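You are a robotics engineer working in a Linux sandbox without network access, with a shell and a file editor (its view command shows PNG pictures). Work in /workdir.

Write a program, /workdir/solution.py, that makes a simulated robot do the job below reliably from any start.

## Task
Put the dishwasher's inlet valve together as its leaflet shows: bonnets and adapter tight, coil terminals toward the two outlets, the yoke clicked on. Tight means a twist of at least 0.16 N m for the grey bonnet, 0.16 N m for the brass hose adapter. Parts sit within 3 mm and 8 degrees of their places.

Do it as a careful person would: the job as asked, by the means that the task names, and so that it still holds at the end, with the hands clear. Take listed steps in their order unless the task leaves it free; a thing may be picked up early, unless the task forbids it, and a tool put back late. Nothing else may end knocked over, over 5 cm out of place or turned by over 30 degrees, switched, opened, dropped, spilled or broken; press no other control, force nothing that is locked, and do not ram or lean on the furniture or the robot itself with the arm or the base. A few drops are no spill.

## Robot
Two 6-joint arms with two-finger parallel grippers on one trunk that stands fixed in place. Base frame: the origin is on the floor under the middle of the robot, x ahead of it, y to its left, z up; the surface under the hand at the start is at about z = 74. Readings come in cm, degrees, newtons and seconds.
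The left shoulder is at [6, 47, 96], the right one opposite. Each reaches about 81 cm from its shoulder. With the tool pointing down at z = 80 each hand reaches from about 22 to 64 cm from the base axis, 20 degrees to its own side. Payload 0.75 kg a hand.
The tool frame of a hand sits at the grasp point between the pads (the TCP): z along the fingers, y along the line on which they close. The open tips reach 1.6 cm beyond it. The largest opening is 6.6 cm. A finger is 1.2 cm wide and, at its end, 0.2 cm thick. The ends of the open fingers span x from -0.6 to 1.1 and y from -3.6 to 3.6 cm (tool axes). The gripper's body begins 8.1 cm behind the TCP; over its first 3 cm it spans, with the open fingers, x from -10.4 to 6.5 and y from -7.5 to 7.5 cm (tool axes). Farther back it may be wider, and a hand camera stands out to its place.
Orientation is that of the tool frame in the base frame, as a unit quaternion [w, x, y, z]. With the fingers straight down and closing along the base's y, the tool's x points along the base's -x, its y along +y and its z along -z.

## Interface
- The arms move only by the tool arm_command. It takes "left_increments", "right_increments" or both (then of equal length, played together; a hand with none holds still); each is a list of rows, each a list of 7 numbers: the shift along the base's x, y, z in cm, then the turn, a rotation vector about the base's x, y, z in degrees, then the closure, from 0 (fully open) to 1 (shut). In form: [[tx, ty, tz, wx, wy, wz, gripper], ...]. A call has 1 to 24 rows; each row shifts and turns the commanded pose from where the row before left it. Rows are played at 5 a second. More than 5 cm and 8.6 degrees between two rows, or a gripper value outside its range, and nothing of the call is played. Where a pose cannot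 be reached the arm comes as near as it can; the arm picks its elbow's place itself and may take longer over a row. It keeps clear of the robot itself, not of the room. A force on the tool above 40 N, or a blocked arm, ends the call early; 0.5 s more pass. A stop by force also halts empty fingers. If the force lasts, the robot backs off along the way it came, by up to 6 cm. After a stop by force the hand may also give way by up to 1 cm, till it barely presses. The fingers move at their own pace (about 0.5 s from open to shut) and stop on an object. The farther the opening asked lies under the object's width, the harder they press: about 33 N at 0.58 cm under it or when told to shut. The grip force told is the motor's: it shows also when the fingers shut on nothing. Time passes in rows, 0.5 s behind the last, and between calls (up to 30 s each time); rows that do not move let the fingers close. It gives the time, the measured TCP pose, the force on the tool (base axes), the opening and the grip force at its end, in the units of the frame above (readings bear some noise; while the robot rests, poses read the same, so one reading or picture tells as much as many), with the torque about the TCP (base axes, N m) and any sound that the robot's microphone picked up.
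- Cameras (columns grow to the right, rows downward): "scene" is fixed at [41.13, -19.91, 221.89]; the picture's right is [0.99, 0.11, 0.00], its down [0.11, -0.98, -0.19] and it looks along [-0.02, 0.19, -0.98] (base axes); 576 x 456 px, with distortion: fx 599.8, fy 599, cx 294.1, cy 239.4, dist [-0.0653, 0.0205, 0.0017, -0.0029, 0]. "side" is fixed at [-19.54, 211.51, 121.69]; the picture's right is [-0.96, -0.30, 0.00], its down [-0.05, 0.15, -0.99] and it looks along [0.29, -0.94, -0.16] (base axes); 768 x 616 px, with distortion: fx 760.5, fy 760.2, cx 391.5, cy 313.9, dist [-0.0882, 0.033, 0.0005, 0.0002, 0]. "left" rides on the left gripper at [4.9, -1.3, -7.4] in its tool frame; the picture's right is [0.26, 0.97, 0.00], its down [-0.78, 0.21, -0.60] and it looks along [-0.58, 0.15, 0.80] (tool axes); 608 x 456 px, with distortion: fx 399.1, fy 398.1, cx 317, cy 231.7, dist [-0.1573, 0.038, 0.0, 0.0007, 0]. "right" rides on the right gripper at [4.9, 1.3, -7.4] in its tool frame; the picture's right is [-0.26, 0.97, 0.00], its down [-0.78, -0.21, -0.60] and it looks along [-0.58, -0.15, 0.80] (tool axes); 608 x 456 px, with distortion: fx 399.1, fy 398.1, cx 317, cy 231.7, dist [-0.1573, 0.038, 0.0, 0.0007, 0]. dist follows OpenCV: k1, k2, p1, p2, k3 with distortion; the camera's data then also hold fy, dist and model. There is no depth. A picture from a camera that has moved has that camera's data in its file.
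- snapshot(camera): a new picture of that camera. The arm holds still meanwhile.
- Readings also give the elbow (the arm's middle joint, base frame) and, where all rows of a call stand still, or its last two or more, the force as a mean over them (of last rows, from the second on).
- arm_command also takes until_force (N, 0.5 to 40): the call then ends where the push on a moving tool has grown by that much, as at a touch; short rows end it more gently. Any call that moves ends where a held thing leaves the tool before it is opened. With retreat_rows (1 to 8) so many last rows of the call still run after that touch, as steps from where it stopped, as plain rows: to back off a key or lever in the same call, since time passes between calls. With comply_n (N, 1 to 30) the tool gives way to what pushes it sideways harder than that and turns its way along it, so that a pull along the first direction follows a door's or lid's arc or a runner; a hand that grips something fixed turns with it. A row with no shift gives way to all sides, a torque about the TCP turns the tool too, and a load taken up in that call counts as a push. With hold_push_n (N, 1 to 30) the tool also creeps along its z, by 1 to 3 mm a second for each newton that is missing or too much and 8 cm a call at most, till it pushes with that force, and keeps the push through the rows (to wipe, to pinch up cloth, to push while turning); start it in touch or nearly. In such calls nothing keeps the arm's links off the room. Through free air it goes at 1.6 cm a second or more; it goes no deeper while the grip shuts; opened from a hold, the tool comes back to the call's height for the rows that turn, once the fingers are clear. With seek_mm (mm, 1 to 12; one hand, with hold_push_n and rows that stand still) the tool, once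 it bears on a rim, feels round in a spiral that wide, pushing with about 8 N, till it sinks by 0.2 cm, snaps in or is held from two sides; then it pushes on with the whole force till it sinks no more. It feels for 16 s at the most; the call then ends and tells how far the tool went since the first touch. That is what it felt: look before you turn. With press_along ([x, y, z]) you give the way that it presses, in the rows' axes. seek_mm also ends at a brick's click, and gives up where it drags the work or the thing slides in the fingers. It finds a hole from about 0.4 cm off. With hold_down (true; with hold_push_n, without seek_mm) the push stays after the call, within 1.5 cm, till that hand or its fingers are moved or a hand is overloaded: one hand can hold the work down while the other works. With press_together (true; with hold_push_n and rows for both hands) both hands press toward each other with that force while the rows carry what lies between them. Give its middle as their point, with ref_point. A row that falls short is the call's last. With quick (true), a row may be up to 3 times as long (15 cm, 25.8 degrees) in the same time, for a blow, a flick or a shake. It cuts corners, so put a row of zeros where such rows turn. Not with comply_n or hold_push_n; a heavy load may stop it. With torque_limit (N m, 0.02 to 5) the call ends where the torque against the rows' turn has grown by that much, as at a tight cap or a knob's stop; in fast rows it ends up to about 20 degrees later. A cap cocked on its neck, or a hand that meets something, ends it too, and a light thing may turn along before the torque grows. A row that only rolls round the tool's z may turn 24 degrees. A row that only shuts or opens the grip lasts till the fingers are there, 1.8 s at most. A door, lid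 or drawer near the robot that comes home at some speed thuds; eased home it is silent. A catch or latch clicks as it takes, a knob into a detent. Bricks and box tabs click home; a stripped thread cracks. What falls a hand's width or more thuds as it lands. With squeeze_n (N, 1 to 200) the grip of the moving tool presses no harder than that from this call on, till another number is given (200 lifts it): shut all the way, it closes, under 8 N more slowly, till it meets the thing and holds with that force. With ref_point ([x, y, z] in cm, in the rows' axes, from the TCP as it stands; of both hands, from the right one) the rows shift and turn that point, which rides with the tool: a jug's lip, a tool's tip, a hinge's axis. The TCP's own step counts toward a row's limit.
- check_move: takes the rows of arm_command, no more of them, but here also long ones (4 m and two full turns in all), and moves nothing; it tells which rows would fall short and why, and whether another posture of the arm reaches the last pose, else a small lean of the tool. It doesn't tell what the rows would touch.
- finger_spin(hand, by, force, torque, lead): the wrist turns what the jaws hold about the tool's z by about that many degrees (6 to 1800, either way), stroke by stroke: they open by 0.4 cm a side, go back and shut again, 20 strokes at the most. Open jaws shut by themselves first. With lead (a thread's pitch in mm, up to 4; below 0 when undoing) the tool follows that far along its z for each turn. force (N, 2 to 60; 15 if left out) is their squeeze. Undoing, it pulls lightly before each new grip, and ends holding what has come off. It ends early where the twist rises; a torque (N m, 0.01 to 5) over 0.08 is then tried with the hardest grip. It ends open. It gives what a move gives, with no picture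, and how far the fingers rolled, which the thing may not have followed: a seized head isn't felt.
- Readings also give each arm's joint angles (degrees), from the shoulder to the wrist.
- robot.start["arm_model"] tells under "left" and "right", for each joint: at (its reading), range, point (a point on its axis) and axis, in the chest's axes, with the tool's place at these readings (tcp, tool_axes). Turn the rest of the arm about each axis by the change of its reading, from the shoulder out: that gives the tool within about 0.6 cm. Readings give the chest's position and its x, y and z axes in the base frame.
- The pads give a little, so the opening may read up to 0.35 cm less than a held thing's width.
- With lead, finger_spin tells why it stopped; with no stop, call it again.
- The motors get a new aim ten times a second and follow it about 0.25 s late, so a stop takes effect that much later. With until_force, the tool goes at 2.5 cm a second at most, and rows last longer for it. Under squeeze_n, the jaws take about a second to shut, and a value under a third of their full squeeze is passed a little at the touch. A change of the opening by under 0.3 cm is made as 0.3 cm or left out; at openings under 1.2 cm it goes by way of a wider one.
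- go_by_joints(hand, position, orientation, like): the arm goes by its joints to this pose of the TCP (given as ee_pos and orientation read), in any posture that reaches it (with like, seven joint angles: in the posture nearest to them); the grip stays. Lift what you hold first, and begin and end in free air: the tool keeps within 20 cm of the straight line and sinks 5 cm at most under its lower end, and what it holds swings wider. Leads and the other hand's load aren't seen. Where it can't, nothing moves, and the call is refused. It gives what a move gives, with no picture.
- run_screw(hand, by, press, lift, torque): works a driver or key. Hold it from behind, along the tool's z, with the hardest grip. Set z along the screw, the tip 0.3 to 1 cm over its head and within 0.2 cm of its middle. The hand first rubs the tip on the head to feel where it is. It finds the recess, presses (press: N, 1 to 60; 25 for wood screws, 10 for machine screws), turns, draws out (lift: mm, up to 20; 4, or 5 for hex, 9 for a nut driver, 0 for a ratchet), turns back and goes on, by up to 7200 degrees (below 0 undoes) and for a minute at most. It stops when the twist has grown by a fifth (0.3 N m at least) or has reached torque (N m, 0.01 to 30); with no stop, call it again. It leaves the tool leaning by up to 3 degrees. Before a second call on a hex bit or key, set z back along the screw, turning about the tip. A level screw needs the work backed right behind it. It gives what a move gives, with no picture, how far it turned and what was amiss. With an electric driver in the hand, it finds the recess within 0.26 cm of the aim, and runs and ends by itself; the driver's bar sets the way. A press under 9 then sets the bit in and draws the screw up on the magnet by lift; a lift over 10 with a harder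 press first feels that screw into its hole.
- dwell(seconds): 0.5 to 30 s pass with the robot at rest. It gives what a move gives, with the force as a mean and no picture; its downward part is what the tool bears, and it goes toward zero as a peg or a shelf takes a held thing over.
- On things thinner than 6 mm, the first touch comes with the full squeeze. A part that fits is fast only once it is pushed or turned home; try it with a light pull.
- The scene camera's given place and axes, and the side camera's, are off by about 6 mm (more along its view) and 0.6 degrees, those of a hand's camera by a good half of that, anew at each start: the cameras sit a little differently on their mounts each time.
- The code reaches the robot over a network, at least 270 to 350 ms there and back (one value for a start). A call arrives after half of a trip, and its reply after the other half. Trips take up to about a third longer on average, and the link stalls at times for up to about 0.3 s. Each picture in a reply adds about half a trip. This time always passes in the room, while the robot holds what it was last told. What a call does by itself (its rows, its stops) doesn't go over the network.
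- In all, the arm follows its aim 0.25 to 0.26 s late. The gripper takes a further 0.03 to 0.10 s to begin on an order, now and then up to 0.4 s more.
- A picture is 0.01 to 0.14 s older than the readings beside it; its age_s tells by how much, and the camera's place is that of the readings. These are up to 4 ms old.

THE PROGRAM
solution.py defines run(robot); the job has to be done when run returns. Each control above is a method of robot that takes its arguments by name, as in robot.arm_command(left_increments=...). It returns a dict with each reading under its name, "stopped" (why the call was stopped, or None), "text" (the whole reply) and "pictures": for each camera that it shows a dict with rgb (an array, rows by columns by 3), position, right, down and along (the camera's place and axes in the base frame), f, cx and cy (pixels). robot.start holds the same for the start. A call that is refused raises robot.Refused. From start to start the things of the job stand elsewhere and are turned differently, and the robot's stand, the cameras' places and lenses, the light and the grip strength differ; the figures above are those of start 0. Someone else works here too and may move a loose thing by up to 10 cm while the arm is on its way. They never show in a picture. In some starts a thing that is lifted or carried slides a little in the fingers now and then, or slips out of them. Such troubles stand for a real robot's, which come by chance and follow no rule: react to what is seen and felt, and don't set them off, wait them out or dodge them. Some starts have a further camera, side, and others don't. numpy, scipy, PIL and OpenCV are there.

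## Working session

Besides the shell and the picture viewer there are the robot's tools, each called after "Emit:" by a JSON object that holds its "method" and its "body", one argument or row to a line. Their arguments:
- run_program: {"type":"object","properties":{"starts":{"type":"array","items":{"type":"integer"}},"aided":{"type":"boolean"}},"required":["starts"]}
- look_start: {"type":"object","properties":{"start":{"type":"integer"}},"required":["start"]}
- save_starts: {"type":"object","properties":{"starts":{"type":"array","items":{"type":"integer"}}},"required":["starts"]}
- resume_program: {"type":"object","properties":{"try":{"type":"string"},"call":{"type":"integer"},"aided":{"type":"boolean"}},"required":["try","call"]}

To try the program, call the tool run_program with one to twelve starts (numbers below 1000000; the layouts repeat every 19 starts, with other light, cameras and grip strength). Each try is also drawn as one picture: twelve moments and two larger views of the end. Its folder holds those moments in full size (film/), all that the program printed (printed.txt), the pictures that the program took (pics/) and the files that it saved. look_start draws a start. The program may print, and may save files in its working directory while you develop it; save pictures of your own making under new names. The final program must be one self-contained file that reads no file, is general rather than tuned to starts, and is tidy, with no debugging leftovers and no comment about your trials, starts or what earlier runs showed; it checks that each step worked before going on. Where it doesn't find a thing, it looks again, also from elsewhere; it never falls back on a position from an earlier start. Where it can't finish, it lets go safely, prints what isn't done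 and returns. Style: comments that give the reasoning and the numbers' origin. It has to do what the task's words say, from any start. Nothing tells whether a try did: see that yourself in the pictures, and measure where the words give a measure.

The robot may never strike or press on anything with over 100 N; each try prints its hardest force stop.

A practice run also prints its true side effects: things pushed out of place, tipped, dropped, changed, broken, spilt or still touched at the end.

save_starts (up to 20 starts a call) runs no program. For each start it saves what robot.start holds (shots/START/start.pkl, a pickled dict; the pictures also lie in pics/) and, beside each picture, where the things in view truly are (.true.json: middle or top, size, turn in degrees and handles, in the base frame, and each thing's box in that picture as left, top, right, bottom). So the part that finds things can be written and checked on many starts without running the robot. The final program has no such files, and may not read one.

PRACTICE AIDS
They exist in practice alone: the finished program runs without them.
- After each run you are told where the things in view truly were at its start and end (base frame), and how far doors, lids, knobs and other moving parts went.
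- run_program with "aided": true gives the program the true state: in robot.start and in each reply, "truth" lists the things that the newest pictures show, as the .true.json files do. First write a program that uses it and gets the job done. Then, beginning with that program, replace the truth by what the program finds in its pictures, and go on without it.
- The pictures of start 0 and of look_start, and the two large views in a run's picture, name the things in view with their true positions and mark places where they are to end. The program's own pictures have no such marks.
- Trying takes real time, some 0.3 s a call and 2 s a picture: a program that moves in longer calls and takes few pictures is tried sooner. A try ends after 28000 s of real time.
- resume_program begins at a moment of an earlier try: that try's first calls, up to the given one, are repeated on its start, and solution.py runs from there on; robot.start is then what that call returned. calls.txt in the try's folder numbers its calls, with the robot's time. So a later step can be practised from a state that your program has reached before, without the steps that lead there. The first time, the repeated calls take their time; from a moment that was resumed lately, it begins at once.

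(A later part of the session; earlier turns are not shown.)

View /workdir/v/a.png

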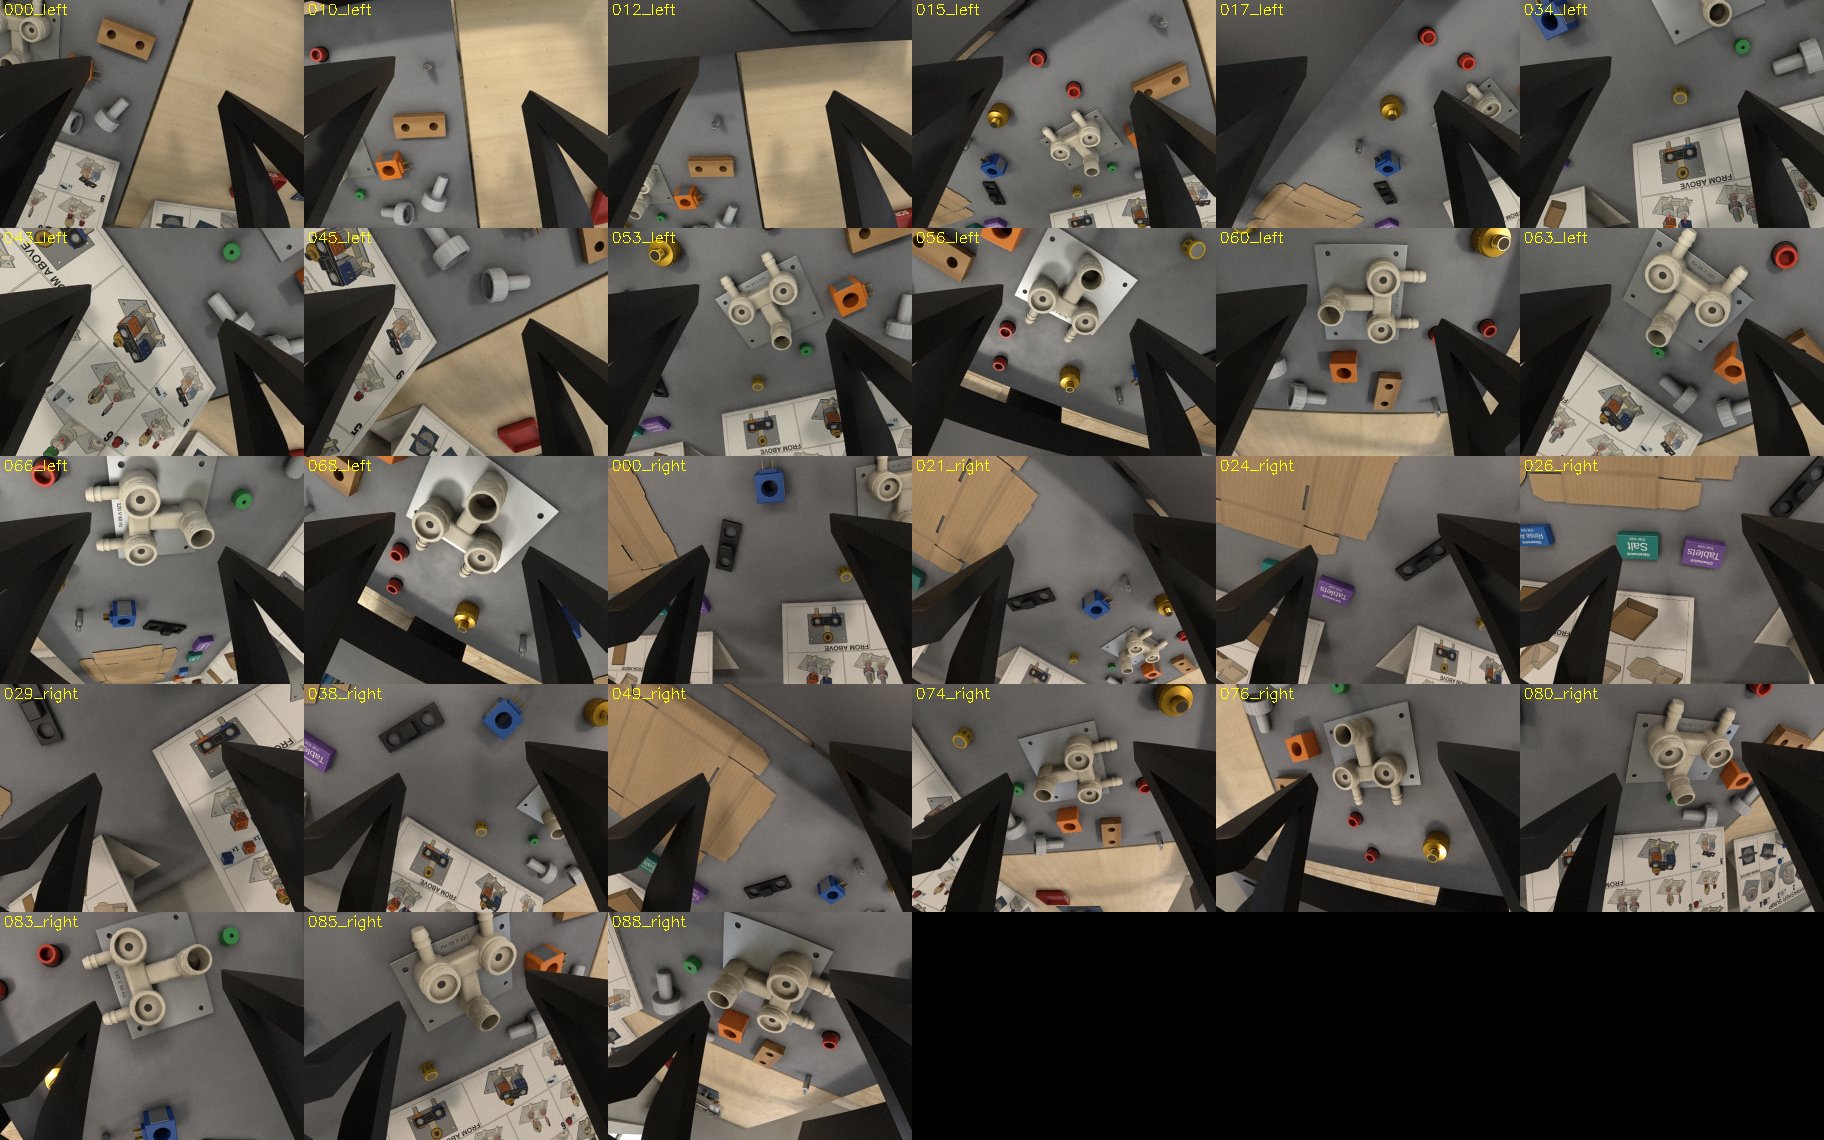

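```bash
cd /workdir && ls && wc -l src/*.py
```

```text
__pycache__
body.par
build.sh
calib.pkl
collect.py
dev.py
ed.py
exp.py
exp2.py
fitbody.py
fitfing.py
fitparts.py
jest.py
kin.py
lab.py
lagan.py
layouts.py
mont.py
offcal.py
pics
pl.py
runs
shapes_dev.py
shots
solution.py
src
start0
t.py
tools.py
v
work.py
   92 src/a_geom.py
  341 src/b_vision.py
   98 src/c_belief.py
   75 src/d_kin.py
  196 src/e_parts.py
  207 src/f_arm.py
  178 src/g_bench.py
   52 src/h_find.py
  174 src/i_plan.py
  175 src/j_job.py
 1588 total
```

```bash
cd /workdir && cat src/a_geom.py src/b_vision.py
```

```text
import functools
import itertools

import cv2
import numpy as np
from scipy.spatial.transform import Rotation

# ----------------------------------------------------------------------------
# Poses are 4 x 4 matrices; lengths are in cm and angles in degrees.
# ----------------------------------------------------------------------------
X, Y, Z = np.eye(3)
inv = np.linalg.inv


def norm(v):
    return float(np.linalg.norm(v))


def unit(v):
    return np.asarray(v, float) / max(norm(v), 1e-9)


def wrap(angle, period=360.0):
    return (angle + period / 2) % period - period / 2


def rot(vector):
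    """Rotation matrix of a rotation vector."""
    return cv2.Rodrigues(np.radians(np.asarray(vector, float)))[0]


def rotvec(matrix):
    return np.degrees(Rotation.from_matrix(matrix[:3, :3]).as_rotvec())


def pose(position=(0, 0, 0), rotation=None):
    result = np.eye(4)
    result[:3, 3] = position
    if rotation is not None:
        result[:3, :3] = rotation
    return result


def shift(x=0.0, y=0.0, z=0.0):
    return pose((x, y, z))


def turn(vector):
    return pose(rotation=rot(vector))


def step(six):
    """The small motion given by a shift and a rotation vector."""
    return pose(six[:3], rot(six[3:]))


def six(motion):
    return np.r_[motion[:3, 3], rotvec(motion)]


def apply(frame, points):
    return np.asarray(points, float) @ frame[:3, :3].T + frame[:3, 3]


def angle_between(a, b):
    return float(np.degrees(np.arctan2(norm(np.cross(a, b)), np.dot(a, b))))


def swing(a, b):
    """The shortest rotation that takes direction a to direction b."""
    return rot(unit(np.cross(a, b)) * angle_between(a, b))


def heading(v):
    return float(np.degrees(np.arctan2(v[1], v[0])))


def toward(angle):
    return np.array([np.cos(np.radians(angle)), np.sin(np.radians(angle)), 0.0])


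def cheapest(costs, limit=None):
    """Indices of the finite costs, cheapest first."""
    order = np.argsort(costs, axis=None)[:limit]
    return [np.unravel_index(i, costs.shape) for i in order[np.isfinite(costs.flat[order])]]


def adjoint(frame):
    """The matrix that carries a small motion from a frame's own axes to its parent's."""
    result = np.kron(np.eye(2), frame[:3, :3])
    result[:3, 3:] = np.radians(np.cross(frame[:3, 3], frame[:3, :3].T).T)
    return result


# ----------------------------------------------------------------------------
# Edge models, and how they are matched to a picture
# ----------------------------------------------------------------------------
class Shape:
    """Sampled edges of a thing, with the solids that hide them."""

    SKIN = 0.03  # solids are shrunk by this much, so that they don't hide their own edges

    def __init__(self, spacing=0.25):
        self.spacing = spacing
        self.creases = []  # point, tangent, weight
        self.walls = []    # point on the axis, axis, radius, slope, weight
        self.tubes = []    # foot, axis, length, bore radius, outer radius
        self.blocks = []   # rows of (outward normal, offset)

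    def _count(self, length, least):
        return max(least, int(length / self.spacing + 0.5))

    def ring(self, radius, z, at=np.eye(4), weight=1.0):
        count = self._count(2 * np.pi * radius, 12)
        for a in np.arange(count) * 360 / count:
            out = toward(a)
            self.creases.append(np.r_[apply(at, radius * out + z * Z), at[:3, :3] @ np.cross(Z, out), weight])

    def line(self, a, b, at=np.eye(4), weight=1.0):
        a, b = apply(at, [a, b])
        count = self._count(norm(b - a) / 1.5, 2)
        for s in (np.arange(count) + 0.5) / count:
            self.creases.append(np.r_[a + s * (b - a), unit(b - a), weight])

    def wall(self, r0, z0, r1, z1, at=np.eye(4), weight=1.0):
        """A cone or cylinder, of which the two outlines are seen."""
        count = self._count(z1 - z0, 2)
        for s in (np.arange(count) + 0.5) / count:
            self.walls.append(np.r_[apply(at, (z0 + s * (z1 - z0)) * Z), at[:3, 2],
                                    r0 + s * (r1 - r0), (r1 - r0) / (z1 - z0), weight])

    def tube(self, bore, radius, z0, z1, at=np.eye(4)):
        self.tubes.append(np.r_[apply(at, (z0 + self.SKIN) * Z), at[:3, 2], z1 - z0 - 2 * self.SKIN,
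                                bore + self.SKIN if bore else 0.0, radius - self.SKIN])

    def barrel(self, radius, z0, z1, bore=0.0, at=np.eye(4), weight=1.0):
        self.wall(radius, z0, radius, z1, at, weight)
        self.tube(bore, radius, z0, z1, at)

    def lathe(self, profile, bore=0.0, at=np.eye(4)):
        """A turned solid from rows of (radius, z, weight of the rim there), with a bore right through."""
        for radius, z, weight in profile:
            if weight:
                self.ring(radius, z, at, weight)
        for (r0, z0, _), (r1, z1, _) in zip(profile, profile[1:]):
            if z1 - z0 > 0.25 and r0 == r1:
                self.wall(r0, z0, r1, z1, at)
            if z1 - z0 > 2 * self.SKIN:
                self.tube(bore, min(r0, r1), z0, z1, at)

    def block(self, low, high, at=np.eye(4)):
        normals = np.r_[at[:3, :3].T, -at[:3, :3].T]
        self.blocks.append(np.c_[normals, np.r_[high, np.negative(low)] + normals @ at[:3, 3] - self.SKIN])

    def frustum(self, near, far):
        """A solid between two level rectangles, each given as (x0, x1, y0, y1, z)."""
        corners = np.array([[(r[i], r[j], r[4]) for i, j in ((0, 2), (1, 2), (1, 3), (0, 3))] for r in (near, far)])
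        faces = [*corners[:, :3], *([corners[0, i - 1], corners[0, i], corners[1, i]] for i in range(4))]
        rows = []
        for a, b, c in faces:
            normal = unit(np.cross(b - a, c - a))
            normal *= np.sign(normal @ (a - corners.mean((0, 1))))
            rows.append(np.r_[normal, normal @ a - self.SKIN])
        self.blocks.append(np.array(rows))

    def frame(self, low, high, z, at=np.eye(4), weight=1.0, corner=0.0):
        """The four sides of a level rectangle."""
        for y in (low[1], high[1]):
            self.line((low[0] + corner, y, z), (high[0] - corner, y, z), at, weight)
        for x in (low[0], high[0]):
            self.line((x, low[1] + corner, z), (x, high[1] - corner, z), at, weight)

    def box(self, low, high, weight=1.0, corner=0.0, foot=True):
        """A box; a rounded edge is drawn where its bulge lies, 0.3 radii inside the sharp one."""
        low, high = np.add(low, 0.3 * corner), np.subtract(high, 0.3 * corner)
        self.block(low, high)
        for z in (low[2], high[2])[0 if foot else 1:]:
            self.frame(low, high, z, weight=weight, corner=corner)
        for x in (low[0], high[0]):
            for y in (low[1], high[1]):
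                self.line((x, y, low[2] + corner), (x, y, high[2] - corner), weight=weight)

    def done(self):
        self.creases = np.reshape(self.creases, (-1, 7))
        self.walls = np.reshape(self.walls, (-1, 9))
        self.tubes = np.reshape(self.tubes, (-1, 9))
        self.blocks = np.reshape(self.blocks, (-1, 6, 4))
        return self

    def edges(self, eye):
        """Points, tangents and weights of all edges, for an eye given in the shape's frame."""
        centre, axis, (radius, slope, weight) = self.walls[:, :3], self.walls[:, 3:6], self.walls[:, 6:].T
        height = np.sum((eye - centre) * axis, 1)
        out = eye - centre - height[:, None] * axis
        distance = np.linalg.norm(out, axis=1) + 1e-9
        out /= distance[:, None]
        cos = (radius + slope * height) / distance
        sin = np.sqrt(np.clip(1 - cos ** 2, 0, 1))
        rows = [self.creases]
        for side in (-1, 1):
            spoke = cos[:, None] * out + side * sin[:, None] * np.cross(axis, out)
            rows.append(np.c_[centre + radius[:, None] * spoke, axis + slope[:, None] * spoke, weight * (sin > 0)])
        rows = np.concatenate(rows)
        return rows[:, :3], rows[:, 3:6], rows[:, 6]

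    def distance(self, points):
        """How far each point is from the solids (below 0: within one)."""
        result = np.full(len(points), np.inf)
        if len(self.tubes):
            axis, (length, bore, radius) = self.tubes[:, 3:6], self.tubes[:, 6:].T
            out = points[:, None] - self.tubes[:, :3]
            z = np.sum(out * axis, 2)
            r = np.sqrt(np.maximum(np.sum(out * out, 2) - z * z, 0))
            gaps = np.stack([np.maximum(r - radius, np.where(bore > 0, bore - r, -np.inf)),
                             np.maximum(-z, z - length)], -1)
            result = self._beyond(gaps)
        if len(self.blocks):
            gaps = np.einsum("pk,bfk->pbf", points, self.blocks[..., :3]) - self.blocks[..., 3]
            result = np.minimum(result, self._beyond(gaps))
        return result - self.SKIN

    @staticmethod
    def _beyond(gaps):
        return (np.linalg.norm(gaps.clip(min=0), axis=2) + gaps.max(2).clip(max=0)).min(1)

    def hides(self, eye, points):
        """Which of the points lie behind or within one of the solids."""
        rays = points - eye
        hidden = np.zeros(len(points), bool)
        if len(self.tubes):
            axis, (length, bore, radius) = self.tubes[:, 3:6], self.tubes[:, 6:].T
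            start = eye - self.tubes[:, :3]
            z0, dz = np.sum(start * axis, 1), rays @ axis.T + 1e-9
            a = np.sum(rays ** 2, 1)[:, None] - dz ** 2 + 1e-9
            b = (rays @ start.T - z0 * dz) / a
            c = b * b - (np.sum(start ** 2, 1) - z0 ** 2) / a
            outer, inner = (np.sqrt(np.maximum(c + r ** 2 / a, 0)) for r in (radius, bore))
            enter = np.maximum(np.maximum(np.minimum(-z0 / dz, (length - z0) / dz), -b - outer), 0)
            leave = np.minimum(np.minimum(np.maximum(-z0 / dz, (length - z0) / dz), outer - b), 1)
            hidden |= np.any((leave > enter + 1e-6) & ((enter < -b - inner) | (leave > inner - b)), 1)
        if len(self.blocks):
            normals = self.blocks[..., :3]
            speed = (rays @ normals.reshape(-1, 3).T).reshape(len(points), -1, 6) + 1e-9
            cut = (self.blocks[..., 3] - normals @ eye) / speed
            hidden |= np.any(np.where(speed > 0, cut, 1).min(2).clip(max=1)
                             > np.where(speed < 0, cut, 0).max(2).clip(min=0), 1)
        return hidden


class Picture:
    """A camera picture with its lens and its gradients."""

    def __init__(self, data):
        self.rgb = np.ascontiguousarray(data["rgb"])
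        self.height, self.width = self.rgb.shape[:2]
        self.focal = np.array([data["f"], data.get("fy", data["f"])])
        self.centre = np.array([data["cx"], data["cy"]])
        self.dist = np.array(data.get("dist", np.zeros(5)), float)
        self.given = pose(data["position"], Rotation.from_matrix(
            np.c_[data["right"], data["down"], data["along"]]).as_matrix())
        # Brightness and two colour differences; shadows leave no edge in the latter, so they count more.
        mix = np.array([[0.33, 0.34, 0.33], [0.8, -0.8, 0.0], [0.4, 0.4, -0.8]], np.float32)
        self.planes = cv2.GaussianBlur(cv2.transform(self.rgb.astype(np.float32), mix), (0, 0), 0.7)
        self.planes[..., 1:] = cv2.GaussianBlur(self.planes[..., 1:], (0, 0), 0.7)
        self.du = cv2.Scharr(self.planes, -1, 1, 0, scale=1 / 32)
        self.dv = cv2.Scharr(self.planes, -1, 0, 1, scale=1 / 32)
        # Most of a picture is plain, so the median gradient measures the grain.
        self.grain = float(np.median(np.linalg.norm(self.du[::3, ::3], axis=2))) + 0.15
        self.maps = None

    def project(self, points):
        """Pixels of points given in the camera's frame."""
        points = np.asarray(points, float)
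        xy = np.clip(points[..., :2] / np.maximum(points[..., 2:], 0.1), -1.5, 1.5)
        x, y = xy[..., 0], xy[..., 1]
        k1, k2, p1, p2, k3 = self.dist
        r2 = x * x + y * y
        scale = 1 + r2 * (k1 + r2 * (k2 + r2 * k3))
        return self.centre + self.focal * np.stack([x * scale + 2 * p1 * x * y + p2 * (r2 + 2 * x * x),
                                                    y * scale + 2 * p2 * x * y + p1 * (r2 + 2 * y * y)], -1)

    def rays(self, pixels):
        pixels = np.asarray(pixels, float)
        rays = np.concatenate([(pixels - self.centre) / self.focal, np.ones(pixels.shape[:-1] + (1,))], -1)
        for _ in range(10):
            rays[..., :2] += (pixels - self.project(rays)) / self.focal
        return rays

    def inside(self, pixels, margin=3):
        return np.all((pixels > margin) & (pixels < (self.width - 1 - margin, self.height - 1 - margin)), -1)

    @staticmethod
    def sample(image, pixels):
        return cv2.remap(image, pixels.astype(np.float32), None, cv2.INTER_LINEAR, borderMode=cv2.BORDER_REPLICATE)

    def strength(self, pixels, normals):
        """How strong an edge with the given normal is at each pixel (one row of pixels to a normal)."""
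        along = normals[:, None, ::-1] * (1, -1)
        du, dv = (sum(self.sample(g, pixels + k * along) for k in (-1.2, 0, 1.2)) / 3 for g in (self.du, self.dv))
        nu, nv = normals[:, None, :1], normals[:, None, 1:]
        across, askew = np.sum((du * nu + dv * nv) ** 2, 2), np.sum((du * nv - dv * nu) ** 2, 2)
        return np.sqrt(np.maximum(across - 2 * askew, 0)) / self.grain

    def nearest_edges(self, pixels, normals, reach):
        """For each pixel the offset along its normal to the likeliest edge, and that edge's quality (0 to 1)."""
        pitch = 0.5 if reach < 5 else 1.0
        offsets = np.arange(-reach - pitch, reach + 1.5 * pitch, pitch)
        s = self.strength(pixels[:, None] + offsets[:, None] * normals[:, None], normals)
        before, here, after = s[:, :-2], s[:, 1:-1], s[:, 2:]
        merit = ((here > before) & (here >= after)) * np.sqrt(np.clip(here - 2, 0, 30))
        merit *= np.exp(-(offsets[1:-1] / reach) ** 2)
        rows, best = np.arange(len(s)), merit.argmax(1)
        before, here, after = before[rows, best], here[rows, best], after[rows, best]
        fine = (after - before) / np.maximum(4 * here - 2 * before - 2 * after, 1e-6)
        return offsets[best + 1] + pitch * fine.clip(-1, 1), (merit[rows, best] > 0) * np.clip((here - 2) / 4, 0, 1)

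    def edge_maps(self):
        """For each of eight normal directions, how near to a clear edge of that direction each pixel is."""
        if self.maps is None:
            uu, uv, vv = (np.sum(a * b, 2) for a, b in ((self.du, self.du), (self.du, self.dv), (self.dv, self.dv)))
            self.maps = []
            for angle in np.arange(8) * 22.5:
                c, s, _ = toward(angle)
                across = np.float32(c * c) * uu + np.float32(2 * c * s) * uv + np.float32(s * s) * vv
                level = np.sqrt(np.maximum(across - 5 * (uu + vv - across), 0)) / self.grain
                level = cv2.dilate(np.clip(level / 4 - 0.5, 0, 1), np.ones((3, 3)))
                self.maps.append(cv2.GaussianBlur(level, (0, 0), 1.0))
        return self.maps

    def best_shifts(self, pixels, normals, weights, reach):
        """The mean match of an outline for each shift of up to `reach` pixels (rows, columns)."""
        maps = [np.pad(m, reach) for m in self.edge_maps()]
        bins = np.round(np.arctan2(normals[:, 1], normals[:, 0]) * 8 / np.pi).astype(int) % 8
        total = np.zeros((2 * reach + 1,) * 2, np.float32)
        for (u, v), k, weight in zip(np.round(pixels).astype(int), bins, weights):
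            total += np.float32(weight) * maps[k][v:v + 2 * reach + 1, u:u + 2 * reach + 1]
        return total / max(weights.sum(), 1e-6)

    def outline(self, shape, place, others=()):
        """The visible edge points of a shape at `place` in the camera's frame.

        `others` lists (shape, place) of what may stand in front. Returns the points' indices, the points
        in the shape's frame, their pixels, their normals in the picture and their weights.
        """
        eye = inv(place)[:3, 3]
        points, tangents, weights = shape.edges(eye)
        seen = apply(place, points)
        pixels = self.project(seen)
        keep = np.flatnonzero(self.inside(pixels) & (seen[:, 2] > 1) & (weights > 0))
        for other, other_place in [(shape, place), *others]:
            if len(keep):
                back = inv(other_place)
                keep = keep[~other.hides(back[:3, 3], apply(back, seen[keep]))]
        along = self.project(seen[keep] + 0.01 * tangents[keep] @ place[:3, :3].T) - pixels[keep]
        normals = along[:, ::-1] * (1, -1) / (np.linalg.norm(along, axis=1, keepdims=True) + 1e-9)
        return keep, points[keep], pixels[keep], normals, weights[keep]

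    def slopes(self, place, points, normals):
        """Pixels moved along the normals for each cm and degree that the shape moves in its own frame."""
        seen = apply(place, points)
        base = self.project(seen)
        by_shift = np.stack([np.sum((self.project(seen + 0.01 * axis) - base) * normals, 1) * 100
                             for axis in place[:3, :3].T], 1)
        return np.c_[by_shift, np.radians(np.cross(points, by_shift))]


def robust(residuals, scale):
    """Tukey's weights."""
    return np.clip(1 - (residuals / scale) ** 2, 0, 1) ** 2


def rough_match(picture, shape, place, cov, others):
    """The likeliest change of a place that is too vague for the nearest edges to be the right ones.

    The outline is slid about as a whole, for a few values of what else changes it most (as a rule its turn).
    """
    _, points, _, normals, _ = picture.outline(shape, place, others)
    middle = np.tile(points.mean(0), (2, 1))
    gain, slopes = picture.slopes(place, middle, np.eye(2)), picture.slopes(place, points, normals)
    scatter = gain @ cov @ gain.T + np.eye(2)
    by_shift = cov @ gain.T @ inv(scatter)
    remaining = cov - by_shift @ gain @ cov
    root = np.linalg.cholesky(remaining + 1e-8 * np.eye(6))
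    _, sizes, modes = np.linalg.svd(slopes @ root, full_matrices=False)
    mode, count = root @ modes[0], min(int(1.2 * sizes[0] / np.sqrt(len(points))), 20)
    reach = int(min(3 * np.sqrt(scatter.diagonal().max()) + 2, 90))
    shifts = np.stack(np.meshgrid(*[np.arange(-reach, reach + 1)] * 2), -1)
    unlikely = np.sum(shifts @ inv(scatter) * shifts, 2)
    best = (-np.inf, np.zeros(6), np.zeros(2))
    for sigmas in np.arange(-count, count + 1) * 2.5 / (count + 0.5):
        _, _, pixels, normals, weights = picture.outline(shape, place @ step(sigmas * mode), others)
        merit = picture.best_shifts(pixels, normals, weights, reach) - 0.006 * (unlikely + sigmas ** 2)
        if merit.max() > best[0]:
            best = (merit.max(), sigmas * mode, shifts.reshape(-1, 2)[merit.argmax()])
    _, change, moved = best
    aim = picture.project(apply(place @ step(change), middle[0])) + moved
    for _ in range(3):
        change = change + by_shift @ (aim - picture.project(apply(place @ step(change), middle[0])))
    return change


def match(picture, shape, place, cov, others=()):
    """Fits a shape to a picture, from a first guess of its place in the camera's frame with covariance `cov`.

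    Returns the place, its information matrix, the share of the outline that lies on edges, and the share
    of the outline that is in view.
    """
    eye = inv(place)[:3, 3]
    points, _, weights = shape.edges(eye)
    free = min(weights[~shape.hides(eye, points)].sum(), 150)  # of a large thing, a part is as good as all
    _, points, pixels, normals, weights = picture.outline(shape, place, others)
    if len(points) < 8:
        return place, np.zeros((6, 6)), 0.0, 0.0
    slopes = picture.slopes(place, points, normals)
    doubt = np.sqrt(np.sum(slopes @ cov * slopes, 1))
    change = rough_match(picture, shape, place, cov, others) if doubt.max() > 2 else np.zeros(6)
    for reach in [r for r in (8, 6, 4.5, 3.5) if r < doubt.max()] + [2.5, 2, 2]:
        here = place @ step(change)
        _, points, pixels, normals, weights = picture.outline(shape, here, others)
        if len(points) < 8:
            return place, np.zeros((6, 6)), 0.0, 0.0
        offsets, quality = picture.nearest_edges(pixels, normals, reach)
        slopes = picture.slopes(here, points, normals)
        wanted = offsets + slopes @ change
        for scale in (1.5, 1.0, 0.7, 0.6):
            # An edge is good to a third of the reach, or 0.7 pixels in the last rounds.
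            trust = weights * quality * robust(wanted - slopes @ change, scale * reach) / (reach / 3) ** 2
            information = slopes.T @ (slopes * trust[:, None])
            change = cov @ np.linalg.solve(np.eye(6) + information @ cov, slopes.T @ (trust * wanted))
    support = np.sum(weights * quality * robust(wanted - slopes @ change, 2.0)) / weights.sum()
    # Errors of the model and of shading are shared by neighbouring points: count them as 20 at the most.
    information *= min(1.0, 20 / max(support * weights.sum(), 1))
    return place @ step(change), information, float(support), float(weights.sum() / max(free, 1e-6))
```

```bash
cd /workdir && cat src/c_belief.py src/d_kin.py src/e_parts.py
```

```text
# ----------------------------------------------------------------------------
# One Kalman filter holds the errors of both arms and the poses of all things.
# Each picture thus calibrates the arm while it places the things in view.
# ----------------------------------------------------------------------------
class Belief:
    def __init__(self):
        self.links = []
        self.cov = np.zeros((0, 0))

    def add(self, link, sigma):
        """Makes room for a link's six unknowns and returns their place in the state."""
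        self.links.append(link)
        self.cov = np.pad(self.cov, (0, 6))
        self.cov[-6:, -6:] = np.diag(np.square(sigma))
        return slice(len(self.cov) - 6, len(self.cov))

    def relation(self, link, reference):
        """A link's pose in the reference's frame (None: the base frame), and its slopes by the state."""
        place, slopes = link.chain()
        if reference is not None:
            origin, origin_slopes = reference.chain()
            place = inv(origin) @ place
            slopes = slopes - adjoint(inv(place)) @ origin_slopes
        return place, slopes

    def spread(self, link, reference):
        slopes = self.relation(link, reference)[1]
        return slopes @ self.cov @ slopes.T

    def surprise(self, link, reference, measured, information):
        """By how many standard deviations a measured pose differs from the expected one."""
        place, slopes = self.relation(link, reference)
        error = six(inv(place) @ measured)
        weight = np.linalg.solve(np.eye(6) + information @ slopes @ self.cov @ slopes.T, information)
        return float(np.sqrt(abs(error @ weight @ error)))

    def update(self, link, reference, measured, information):
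        place, slopes = self.relation(link, reference)
        cross = self.cov @ slopes.T
        gain = cross @ np.linalg.solve(np.eye(6) + information @ slopes @ cross, information)
        change = gain @ six(inv(place) @ measured)
        self.cov -= gain @ cross.T
        self.cov = (self.cov + self.cov.T) / 2
        for each in self.links:
            each.correct(change[each.index])


class Link:
    """An uncertain pose, fixed to a parent link or (None) to the base frame."""

    def __init__(self, belief, parent, local, sigma):
        self.belief, self.parent, self.local = belief, parent, local
        self.index = belief.add(self, sigma)

    def correct(self, change):
        self.local = self.local @ step(change)

    def parent_chain(self):
        return self.parent.chain() if self.parent else (np.eye(4), np.zeros((6, len(self.belief.cov))))

    def chain(self):
        """The pose in the base frame, and how it moves in its own axes with each number of the state."""
        origin, slopes = self.parent_chain()
        slopes = adjoint(inv(self.local)) @ slopes
        slopes[:, self.index] += np.eye(6)
        return origin @ self.local, slopes

    @property
    def pose(self):
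        return self.parent.pose @ self.local if self.parent else self.local

    def attach(self, parent):
        """Hands the link over to another parent without moving it."""
        self.local, slopes = self.belief.relation(self, parent)
        self.parent = parent
        cov = self.belief.cov
        cov[self.index] = slopes @ cov
        cov[:, self.index] = cov @ slopes.T

    @property
    def pivot(self):
        """The point in the parent's frame about which the link is apt to turn."""
        return self.local[:3, 3]

    def in_own_axes(self, sigma, pivot=None):
        """The covariance of errors that are given along the parent's axes, about a pivot."""
        axes = adjoint(inv(self.local) @ pose(self.pivot if pivot is None else pivot))
        return axes @ np.diag(np.square(sigma)) @ axes.T

    def loosen(self, sigma, pivot=None):
        self.belief.cov[self.index, self.index] += self.in_own_axes(sigma, pivot)

    def reset(self, parent, local, sigma):
        self.parent, self.local = parent, local
        self.belief.cov[self.index] = self.belief.cov[:, self.index] = 0
        self.loosen(sigma)


# ----------------------------------------------------------------------------
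# The arms. Lengths and ranges are those of the robot's arm_model; joints are
# waist, shoulder, elbow, forearm roll, wrist pitch and hand roll.
# ----------------------------------------------------------------------------
UPPER_ARM, FOREARM, HAND = np.array([5.955, 0.0, 30.0]), 30.0, 19.97
JOINT_AXES = (Z, Y, Y, Z, Y, Z)
JOINT_LINKS = (shift(), pose(UPPER_ARM), shift(z=FOREARM), shift(), shift(), shift(z=HAND))
# Inside the stops; the elbow and the wrist pitch also stay clear of straight, where Cartesian rows get stuck.
JOINT_LOW = np.array([-170, -95, 26, -165, 12, -168])
JOINT_HIGH = np.array([170, 68, 165, 165, 123, 168])


def joint_frames(shoulder, joints):
    """The frame behind each joint and, last, the tool's."""
    frames, frame = [], pose(shoulder)
    for angle, axis, link in zip(joints, JOINT_AXES, JOINT_LINKS):
        frames.append(frame @ turn(angle * axis))
        frame = frames[-1] @ link
    return frames + [frame]


def joint_angles(shoulder, tools):
    """Inverse kinematics (elbow up) of one tool pose or a stack; out of reach, the elbow comes out straight."""
    wrist = tools[..., :3, 3] - HAND * tools[..., :3, 2] - shoulder
    reach, upper = np.linalg.norm(wrist, axis=-1), norm(UPPER_ARM)
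    waist = np.arctan2(wrist[..., 1], wrist[..., 0])
    chord = np.arccos(wrist[..., 2] / reach)
    at_shoulder, at_wrist = (np.arccos(np.clip((a * a + reach ** 2 - b * b) / (2 * a * reach), -1, 1))
                             for a, b in ((upper, FOREARM), (FOREARM, upper)))
    lift, slope = chord - at_shoulder - np.arctan2(UPPER_ARM[0], UPPER_ARM[2]), chord + at_wrist
    side = np.stack([-np.sin(waist), np.cos(waist), 0 * waist], -1)
    along = np.stack([np.cos(waist) * np.sin(slope), np.sin(waist) * np.sin(slope), np.cos(slope)], -1)
    m = np.stack([np.cross(side, along), side, along], -2) @ tools[..., :3, :3]
    return np.degrees(np.stack([waist, lift, slope - lift, np.arctan2(m[..., 1, 2], m[..., 0, 2]),
                                np.arccos(m[..., 2, 2].clip(-1, 1)), np.arctan2(m[..., 2, 1], -m[..., 2, 0])], -1))


def joint_room(joints):
    """Degrees left to the nearest limit."""
    return np.minimum(joints - JOINT_LOW, JOINT_HIGH - joints).min(-1)


class Tool:
    """Where the fingers truly are: the read joint angles plus unknown offsets, on a base that is a little off."""

    def __init__(self, belief, shoulder):
        self.base = Link(belief, None, pose(shoulder), (0.8, 0.8, 0.8, 0.5, 0.5, 0.5))
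        # The fingertips lie 2 to 6 degrees off the readings, and most of that arises in the wrist.
        self.index = belief.add(self, (0.7, 0.7, 0.7, 4, 4, 4))
        self.offsets = np.zeros(6)
        self.joints = np.zeros(6)

    def correct(self, change):
        self.offsets += change

    def frames(self, joints):
        return [self.base.local @ frame for frame in joint_frames((0, 0, 0), joints + self.offsets)]

    def joints_for(self, tools):
        """The joint readings at which the tool truly has the given pose (or stack of poses)."""
        return joint_angles(0, inv(self.base.local) @ tools) - self.offsets

    @property
    def pose(self):
        return self.frames(self.joints)[-1]

    def chain(self):
        base, slopes = self.base.chain()
        *frames, tool = self.frames(self.joints)
        back = inv(tool)
        slopes = adjoint(back @ base) @ slopes
        slopes[:, self.index] = np.stack([adjoint(back @ f)[:, 3:] @ a for f, a in zip(frames, JOINT_AXES)], 1)
        return tool, slopes


# ----------------------------------------------------------------------------
# The parts, as measured in calibrated hand-camera pictures. A part's frame has
# its origin under its middle and z up as it stands in the valve. The body's
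# origin lies between the two seats, with the outlets toward -y.
# ----------------------------------------------------------------------------
INLET, SEATS = (0.0, 5.4), ((-3.0, 0.0), (3.0, 0.0))
PLATE_TOP, SEAT_FLOOR, SEAT_RIM, INLET_RIM = 0.3, 2.83, 3.4, 5.0


def body_shape():
    s = Shape()
    s.block((-6.2, -2.6, 0), (6.2, 7.4, PLATE_TOP))
    s.frame((-6.2, -2.6), (6.2, 7.4), PLATE_TOP)
    s.block((-3, -1.07, 0), (3, 1.07, 1.86))
    s.block((-0.97, 0, 0), (0.97, 5.4, 1.87))
    for side, seat in zip((-1, 1), SEATS):
        for y in (-1.4, 6.0):
            s.ring(0.275, PLATE_TOP, shift(5.2 * side, y))
        s.line((-3, 1.07 * side, 1.86), (3, 1.07 * side, 1.86), weight=0.5)
        s.line((0.97 * side, 1.07, 1.87), (0.97 * side, 5.4, 1.87), weight=0.5)
        at = shift(*seat)
        s.lathe([(1.79, PLATE_TOP, 1), (1.79, 2.2, 0), (1.6, SEAT_FLOOR, 0)], at=at)
        s.tube(1.28, 1.6, SEAT_FLOOR - 0.1, SEAT_RIM, at)
        s.wall(1.72, 2.5, 1.72, 3.3, at)
        s.ring(1.6, SEAT_RIM, at)
        s.ring(1.28, SEAT_RIM, at)
        s.ring(0.385, SEAT_FLOOR, at, weight=2)
        s.lathe([(0.6, 1.8, 0), (0.6, 3.4, 0), (0.55, 4.4, 0), (0.5, 4.71, 1)], at=at @ shift(z=1.23) @ turn(90 * X))
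    at = shift(*INLET)
    s.lathe([(1.44, PLATE_TOP, 1), (1.44, 2.5, 0)], at=at)
    s.tube(1.01, 1.26, 2.4, INLET_RIM, at)
    s.wall(1.33, 3.8, 1.33, 4.9, at)
    s.ring(1.26, INLET_RIM, at)
    s.ring(1.01, INLET_RIM, at)
    return s.done()


def restrictor_shape():
    s = Shape(0.15)
    s.lathe([(0.95, 0.08, 1), (0.95, 1.21, 1)])
    s.ring(0.235, 1.31, weight=2)
    return s.done()


def strainer_shape():
    s = Shape(0.15)
    s.lathe([(0.96, 0.08, 1), (0.96, 2.0, 1)])
    s.ring(0.735, 2.0)
    return s.done()


def adapter_shape():
    s = Shape(0.2)
    s.lathe([(1.72, 0.1, 1), (1.72, 2.13, 0.5)], bore=1.36)
    s.lathe([(1.55, 1.9, 0), (1.55, 2.15, 0), (1.55, 2.5, 1), (0.69, 2.9, 0), (0.69, 3.85, 0.5)])
    s.ring(0.55, 3.85)
    s.ring(1.36, 0.0)
    return s.done()


def diaphragm_shape():
    s = Shape(0.15)
    s.lathe([(1.2, 0.1, 0), (1.2, 0.15, 1), (1.2, 0.2, 0)])
    s.tube(0, 1.1, 0, 0.3)
    s.tube(0, 0.94, 0, 0.6)
    s.lathe([(0.945, 0.4, 1), (0.945, 1.6, 1)], bore=0.66)
    s.ring(0.66, 1.6)
    return s.done()


def plunger_shape():
    s = Shape(0.15)
    s.lathe([(0.595, 0.08, 0.5), (0.595, 3.15, 0.3), (0.33, 3.2, 0), (0.33, 3.92, 2)])
    return s.done()


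def bonnet_shape():
    s = Shape(0.2)
    s.lathe([(2.13, 0.05, 1), (2.13, 1.95, 1)], bore=1.73)
    s.ring(1.73, 0.0)
    s.tube(0.7, 2.13, 1.3, 1.95)
    s.lathe([(0.955, 2.0, 0.3), (0.955, 5.9, 1)])
    return s.done()


def coil_shape():
    s = Shape(0.2)
    s.box((-1.82, -1.82, 0), (1.82, 1.82, 3), corner=0.16)
    s.box((-1.11, -2.34, 1.3), (1.11, -1.7, 2.6), 0.5, 0.16)
    s.block((-0.6, -3.3, 1.69), (0.6, -2.3, 2.29))
    for side in (-1, 1):
        s.ring(1.035, 1.5 + 1.5 * side)
        for z in (1.69, 2.29):
            s.line((0.58 * side, -2.34, z), (0.58 * side, -3.3, z))
        for y in (-1.1, 1.1):
            s.line((1.81 * side, y, 0.1), (1.81 * side, y, 2.9))
    return s.done()


def yoke_shape():
    s = Shape(0.2)
    s.box((-4.72, -1.5, 0), (4.72, 1.5, 0.78), corner=0.05)
    s.box((-1.09, -0.97, 0.78), (1.09, 0.97, 1.95), 0.5, 0.15, foot=False)
    for seat in SEATS:
        s.ring(1.02, 0.78, shift(*seat))
        s.ring(1.02, 0.0, shift(*seat))
    return s.done()


def block_shape():
    s = Shape(0.3)
    s.box((-4.03, -1.82, 0), (4.03, 1.82, 1.62), corner=0.1)
    for x in (-2.2, 2.2):
        s.ring(0.68, 1.62, shift(x))
    return s.done()


def leaflet_shape(width):
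    """The leaflet on its stand, from the middle of its foot line; it leans back along x."""
    s = Shape()
    s.frustum((-0.5, 20, -width / 2, width / 2, 0), (13, 15, -width / 2, width / 2, 27))
    return s.done()


class Kind:
    """A kind of part.

    grips: where the fingers may take it, as (point, closing axis or None for any radius, width); the first
    is the one for fitting it. rests: how else than upright it can lie, as (rotation vector, moves to right it).
    turns: how many turns about z look alike. lean: the tilt from which it safely rocks back upright when let go
    (half of what tips it). squeeze: newtons, light for thin plastic and rubber.
    """

    def __init__(self, name, shape, grips=(), rests=(), turns=1, lean=0, squeeze=25, screws=None):
        self.name, self.shape, self.grips = name, shape, grips
        self.lean, self.squeeze, self.screws = lean, squeeze, screws
        self.round = turns > 2
        self.spins = np.array([turn(360 / turns * k * Z) for k in range(turns)])
        self.points = shape.creases[:, :3]
        self.middle = (self.points.min(0) + self.points.max(0)) / 2
        self.size = np.linalg.norm(self.points, axis=1).max()
        self.rests = [(self.standing(turn(vector)), moves) for vector, moves in [(0 * Z, 0), *rests]]

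    def standing(self, tilt):
        """The part at a tilt, with its middle over the origin and its lowest point at z = 0."""
        tilted = tilt @ pose(-self.middle)
        return shift(z=-min(apply(tilted, self.points)[:, 2].min(), tilted[2, 3])) @ tilted


def round_kind(name, shape, grips, rests, **traits):
    return Kind(name, shape, [((0, 0, z), None, width) for z, width in grips],
                [(tilt * Y, 1 + (tilt == 180)) for tilt in rests], 24, **traits)


def coil_kind(name):
    return Kind(name, coil_shape(), [((0, 0, 2.0), X, 3.62), ((0, 1.2, 1.5), Z, 3.0)],
                [(-90 * X, 1), (180 * X, 2), (90 * Y, 2), (-90 * Y, 2)], lean=15)


BODY = Kind("valve body", body_shape(), [((*INLET, 4.0), toward(a), 2.66) for a in (90, 45, 135, 0)], squeeze=200)
RESTRICTOR = round_kind("restrictor", restrictor_shape(), [(0.95, 1.9), (0.65, 1.9)], (90, 180), lean=20, squeeze=12)
STRAINER = round_kind("strainer", strainer_shape(), [(1.55, 1.92), (1.0, 1.92)], (90, 180), lean=15, squeeze=12)
ADAPTER = round_kind("adapter", adapter_shape(), [(1.4, 3.44)], (90,), lean=15, screws=(1.4, 3.44))
DIAPHRAGM = round_kind("diaphragm", diaphragm_shape(), [(1.2, 1.89)], (100, 180), lean=20, squeeze=12)
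PLUNGER = round_kind("plunger", plunger_shape(), [(2.4, 1.19), (1.6, 1.19)], (90,), squeeze=15)
BONNET = round_kind("bonnet", bonnet_shape(), [(4.3, 1.91), (3.3, 1.91), (1.1, 4.26)], (107,), lean=20,
                    screws=(2.75, 1.91))
BLUE_COIL, ORANGE_COIL = coil_kind("blue coil"), coil_kind("orange coil")
YOKE = Kind("yoke", yoke_shape(), [((0, 0, 1.5), Y, 1.94), ((0, 0, 1.5), X, 2.18)], [(180 * X, 2), (90 * X, 1)], 2, 15)
BLOCK = Kind("plunger block", block_shape(), turns=2)


class Seat:
    """A part's place in the valve. Heights are those of the part's underside over the table.

    gates: the heights just above each edge that it has to pass, where the hand takes aim. mouth: the last of
    these edges. free: where it is let go. home: where it ends.
    """

    def __init__(self, kind, at, gates, mouth, free, home):
        self.kind, self.at, self.gates, self.mouth, self.free, self.home = kind, at, gates, mouth, free, home
        self.part, self.turned, self.done = None, 0.0, False


def leaflet_steps():
    """The steps in the leaflet's order. Seen from the outlets, it has the blue coil on the left."""
    return [Seat(RESTRICTOR, INLET, [5.35], INLET_RIM, 4.55, 2.6),
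            Seat(STRAINER, INLET, [5.35], INLET_RIM, 4.15, 3.9),
            Seat(ADAPTER, INLET, [6.3], 5.2, 4.8, 4.0),
            *(Seat(DIAPHRAGM, at, [3.75], SEAT_RIM, 2.9, 2.8) for at in SEATS),
            *(Seat(PLUNGER, at, [4.8], 4.4, 3.65, 3.6) for at in SEATS),
            *(Seat(BONNET, at, [8.0, 5.8], 3.8, 3.2, 2.6) for at in SEATS),
            *(Seat(kind, at, [8.95], 8.6, 4.75, 4.6) for kind, at in zip((BLUE_COIL, ORANGE_COIL), SEATS)),
            Seat(YOKE, (0.0, 0.0), [8.95], 8.6, 7.7, 7.6)]
```

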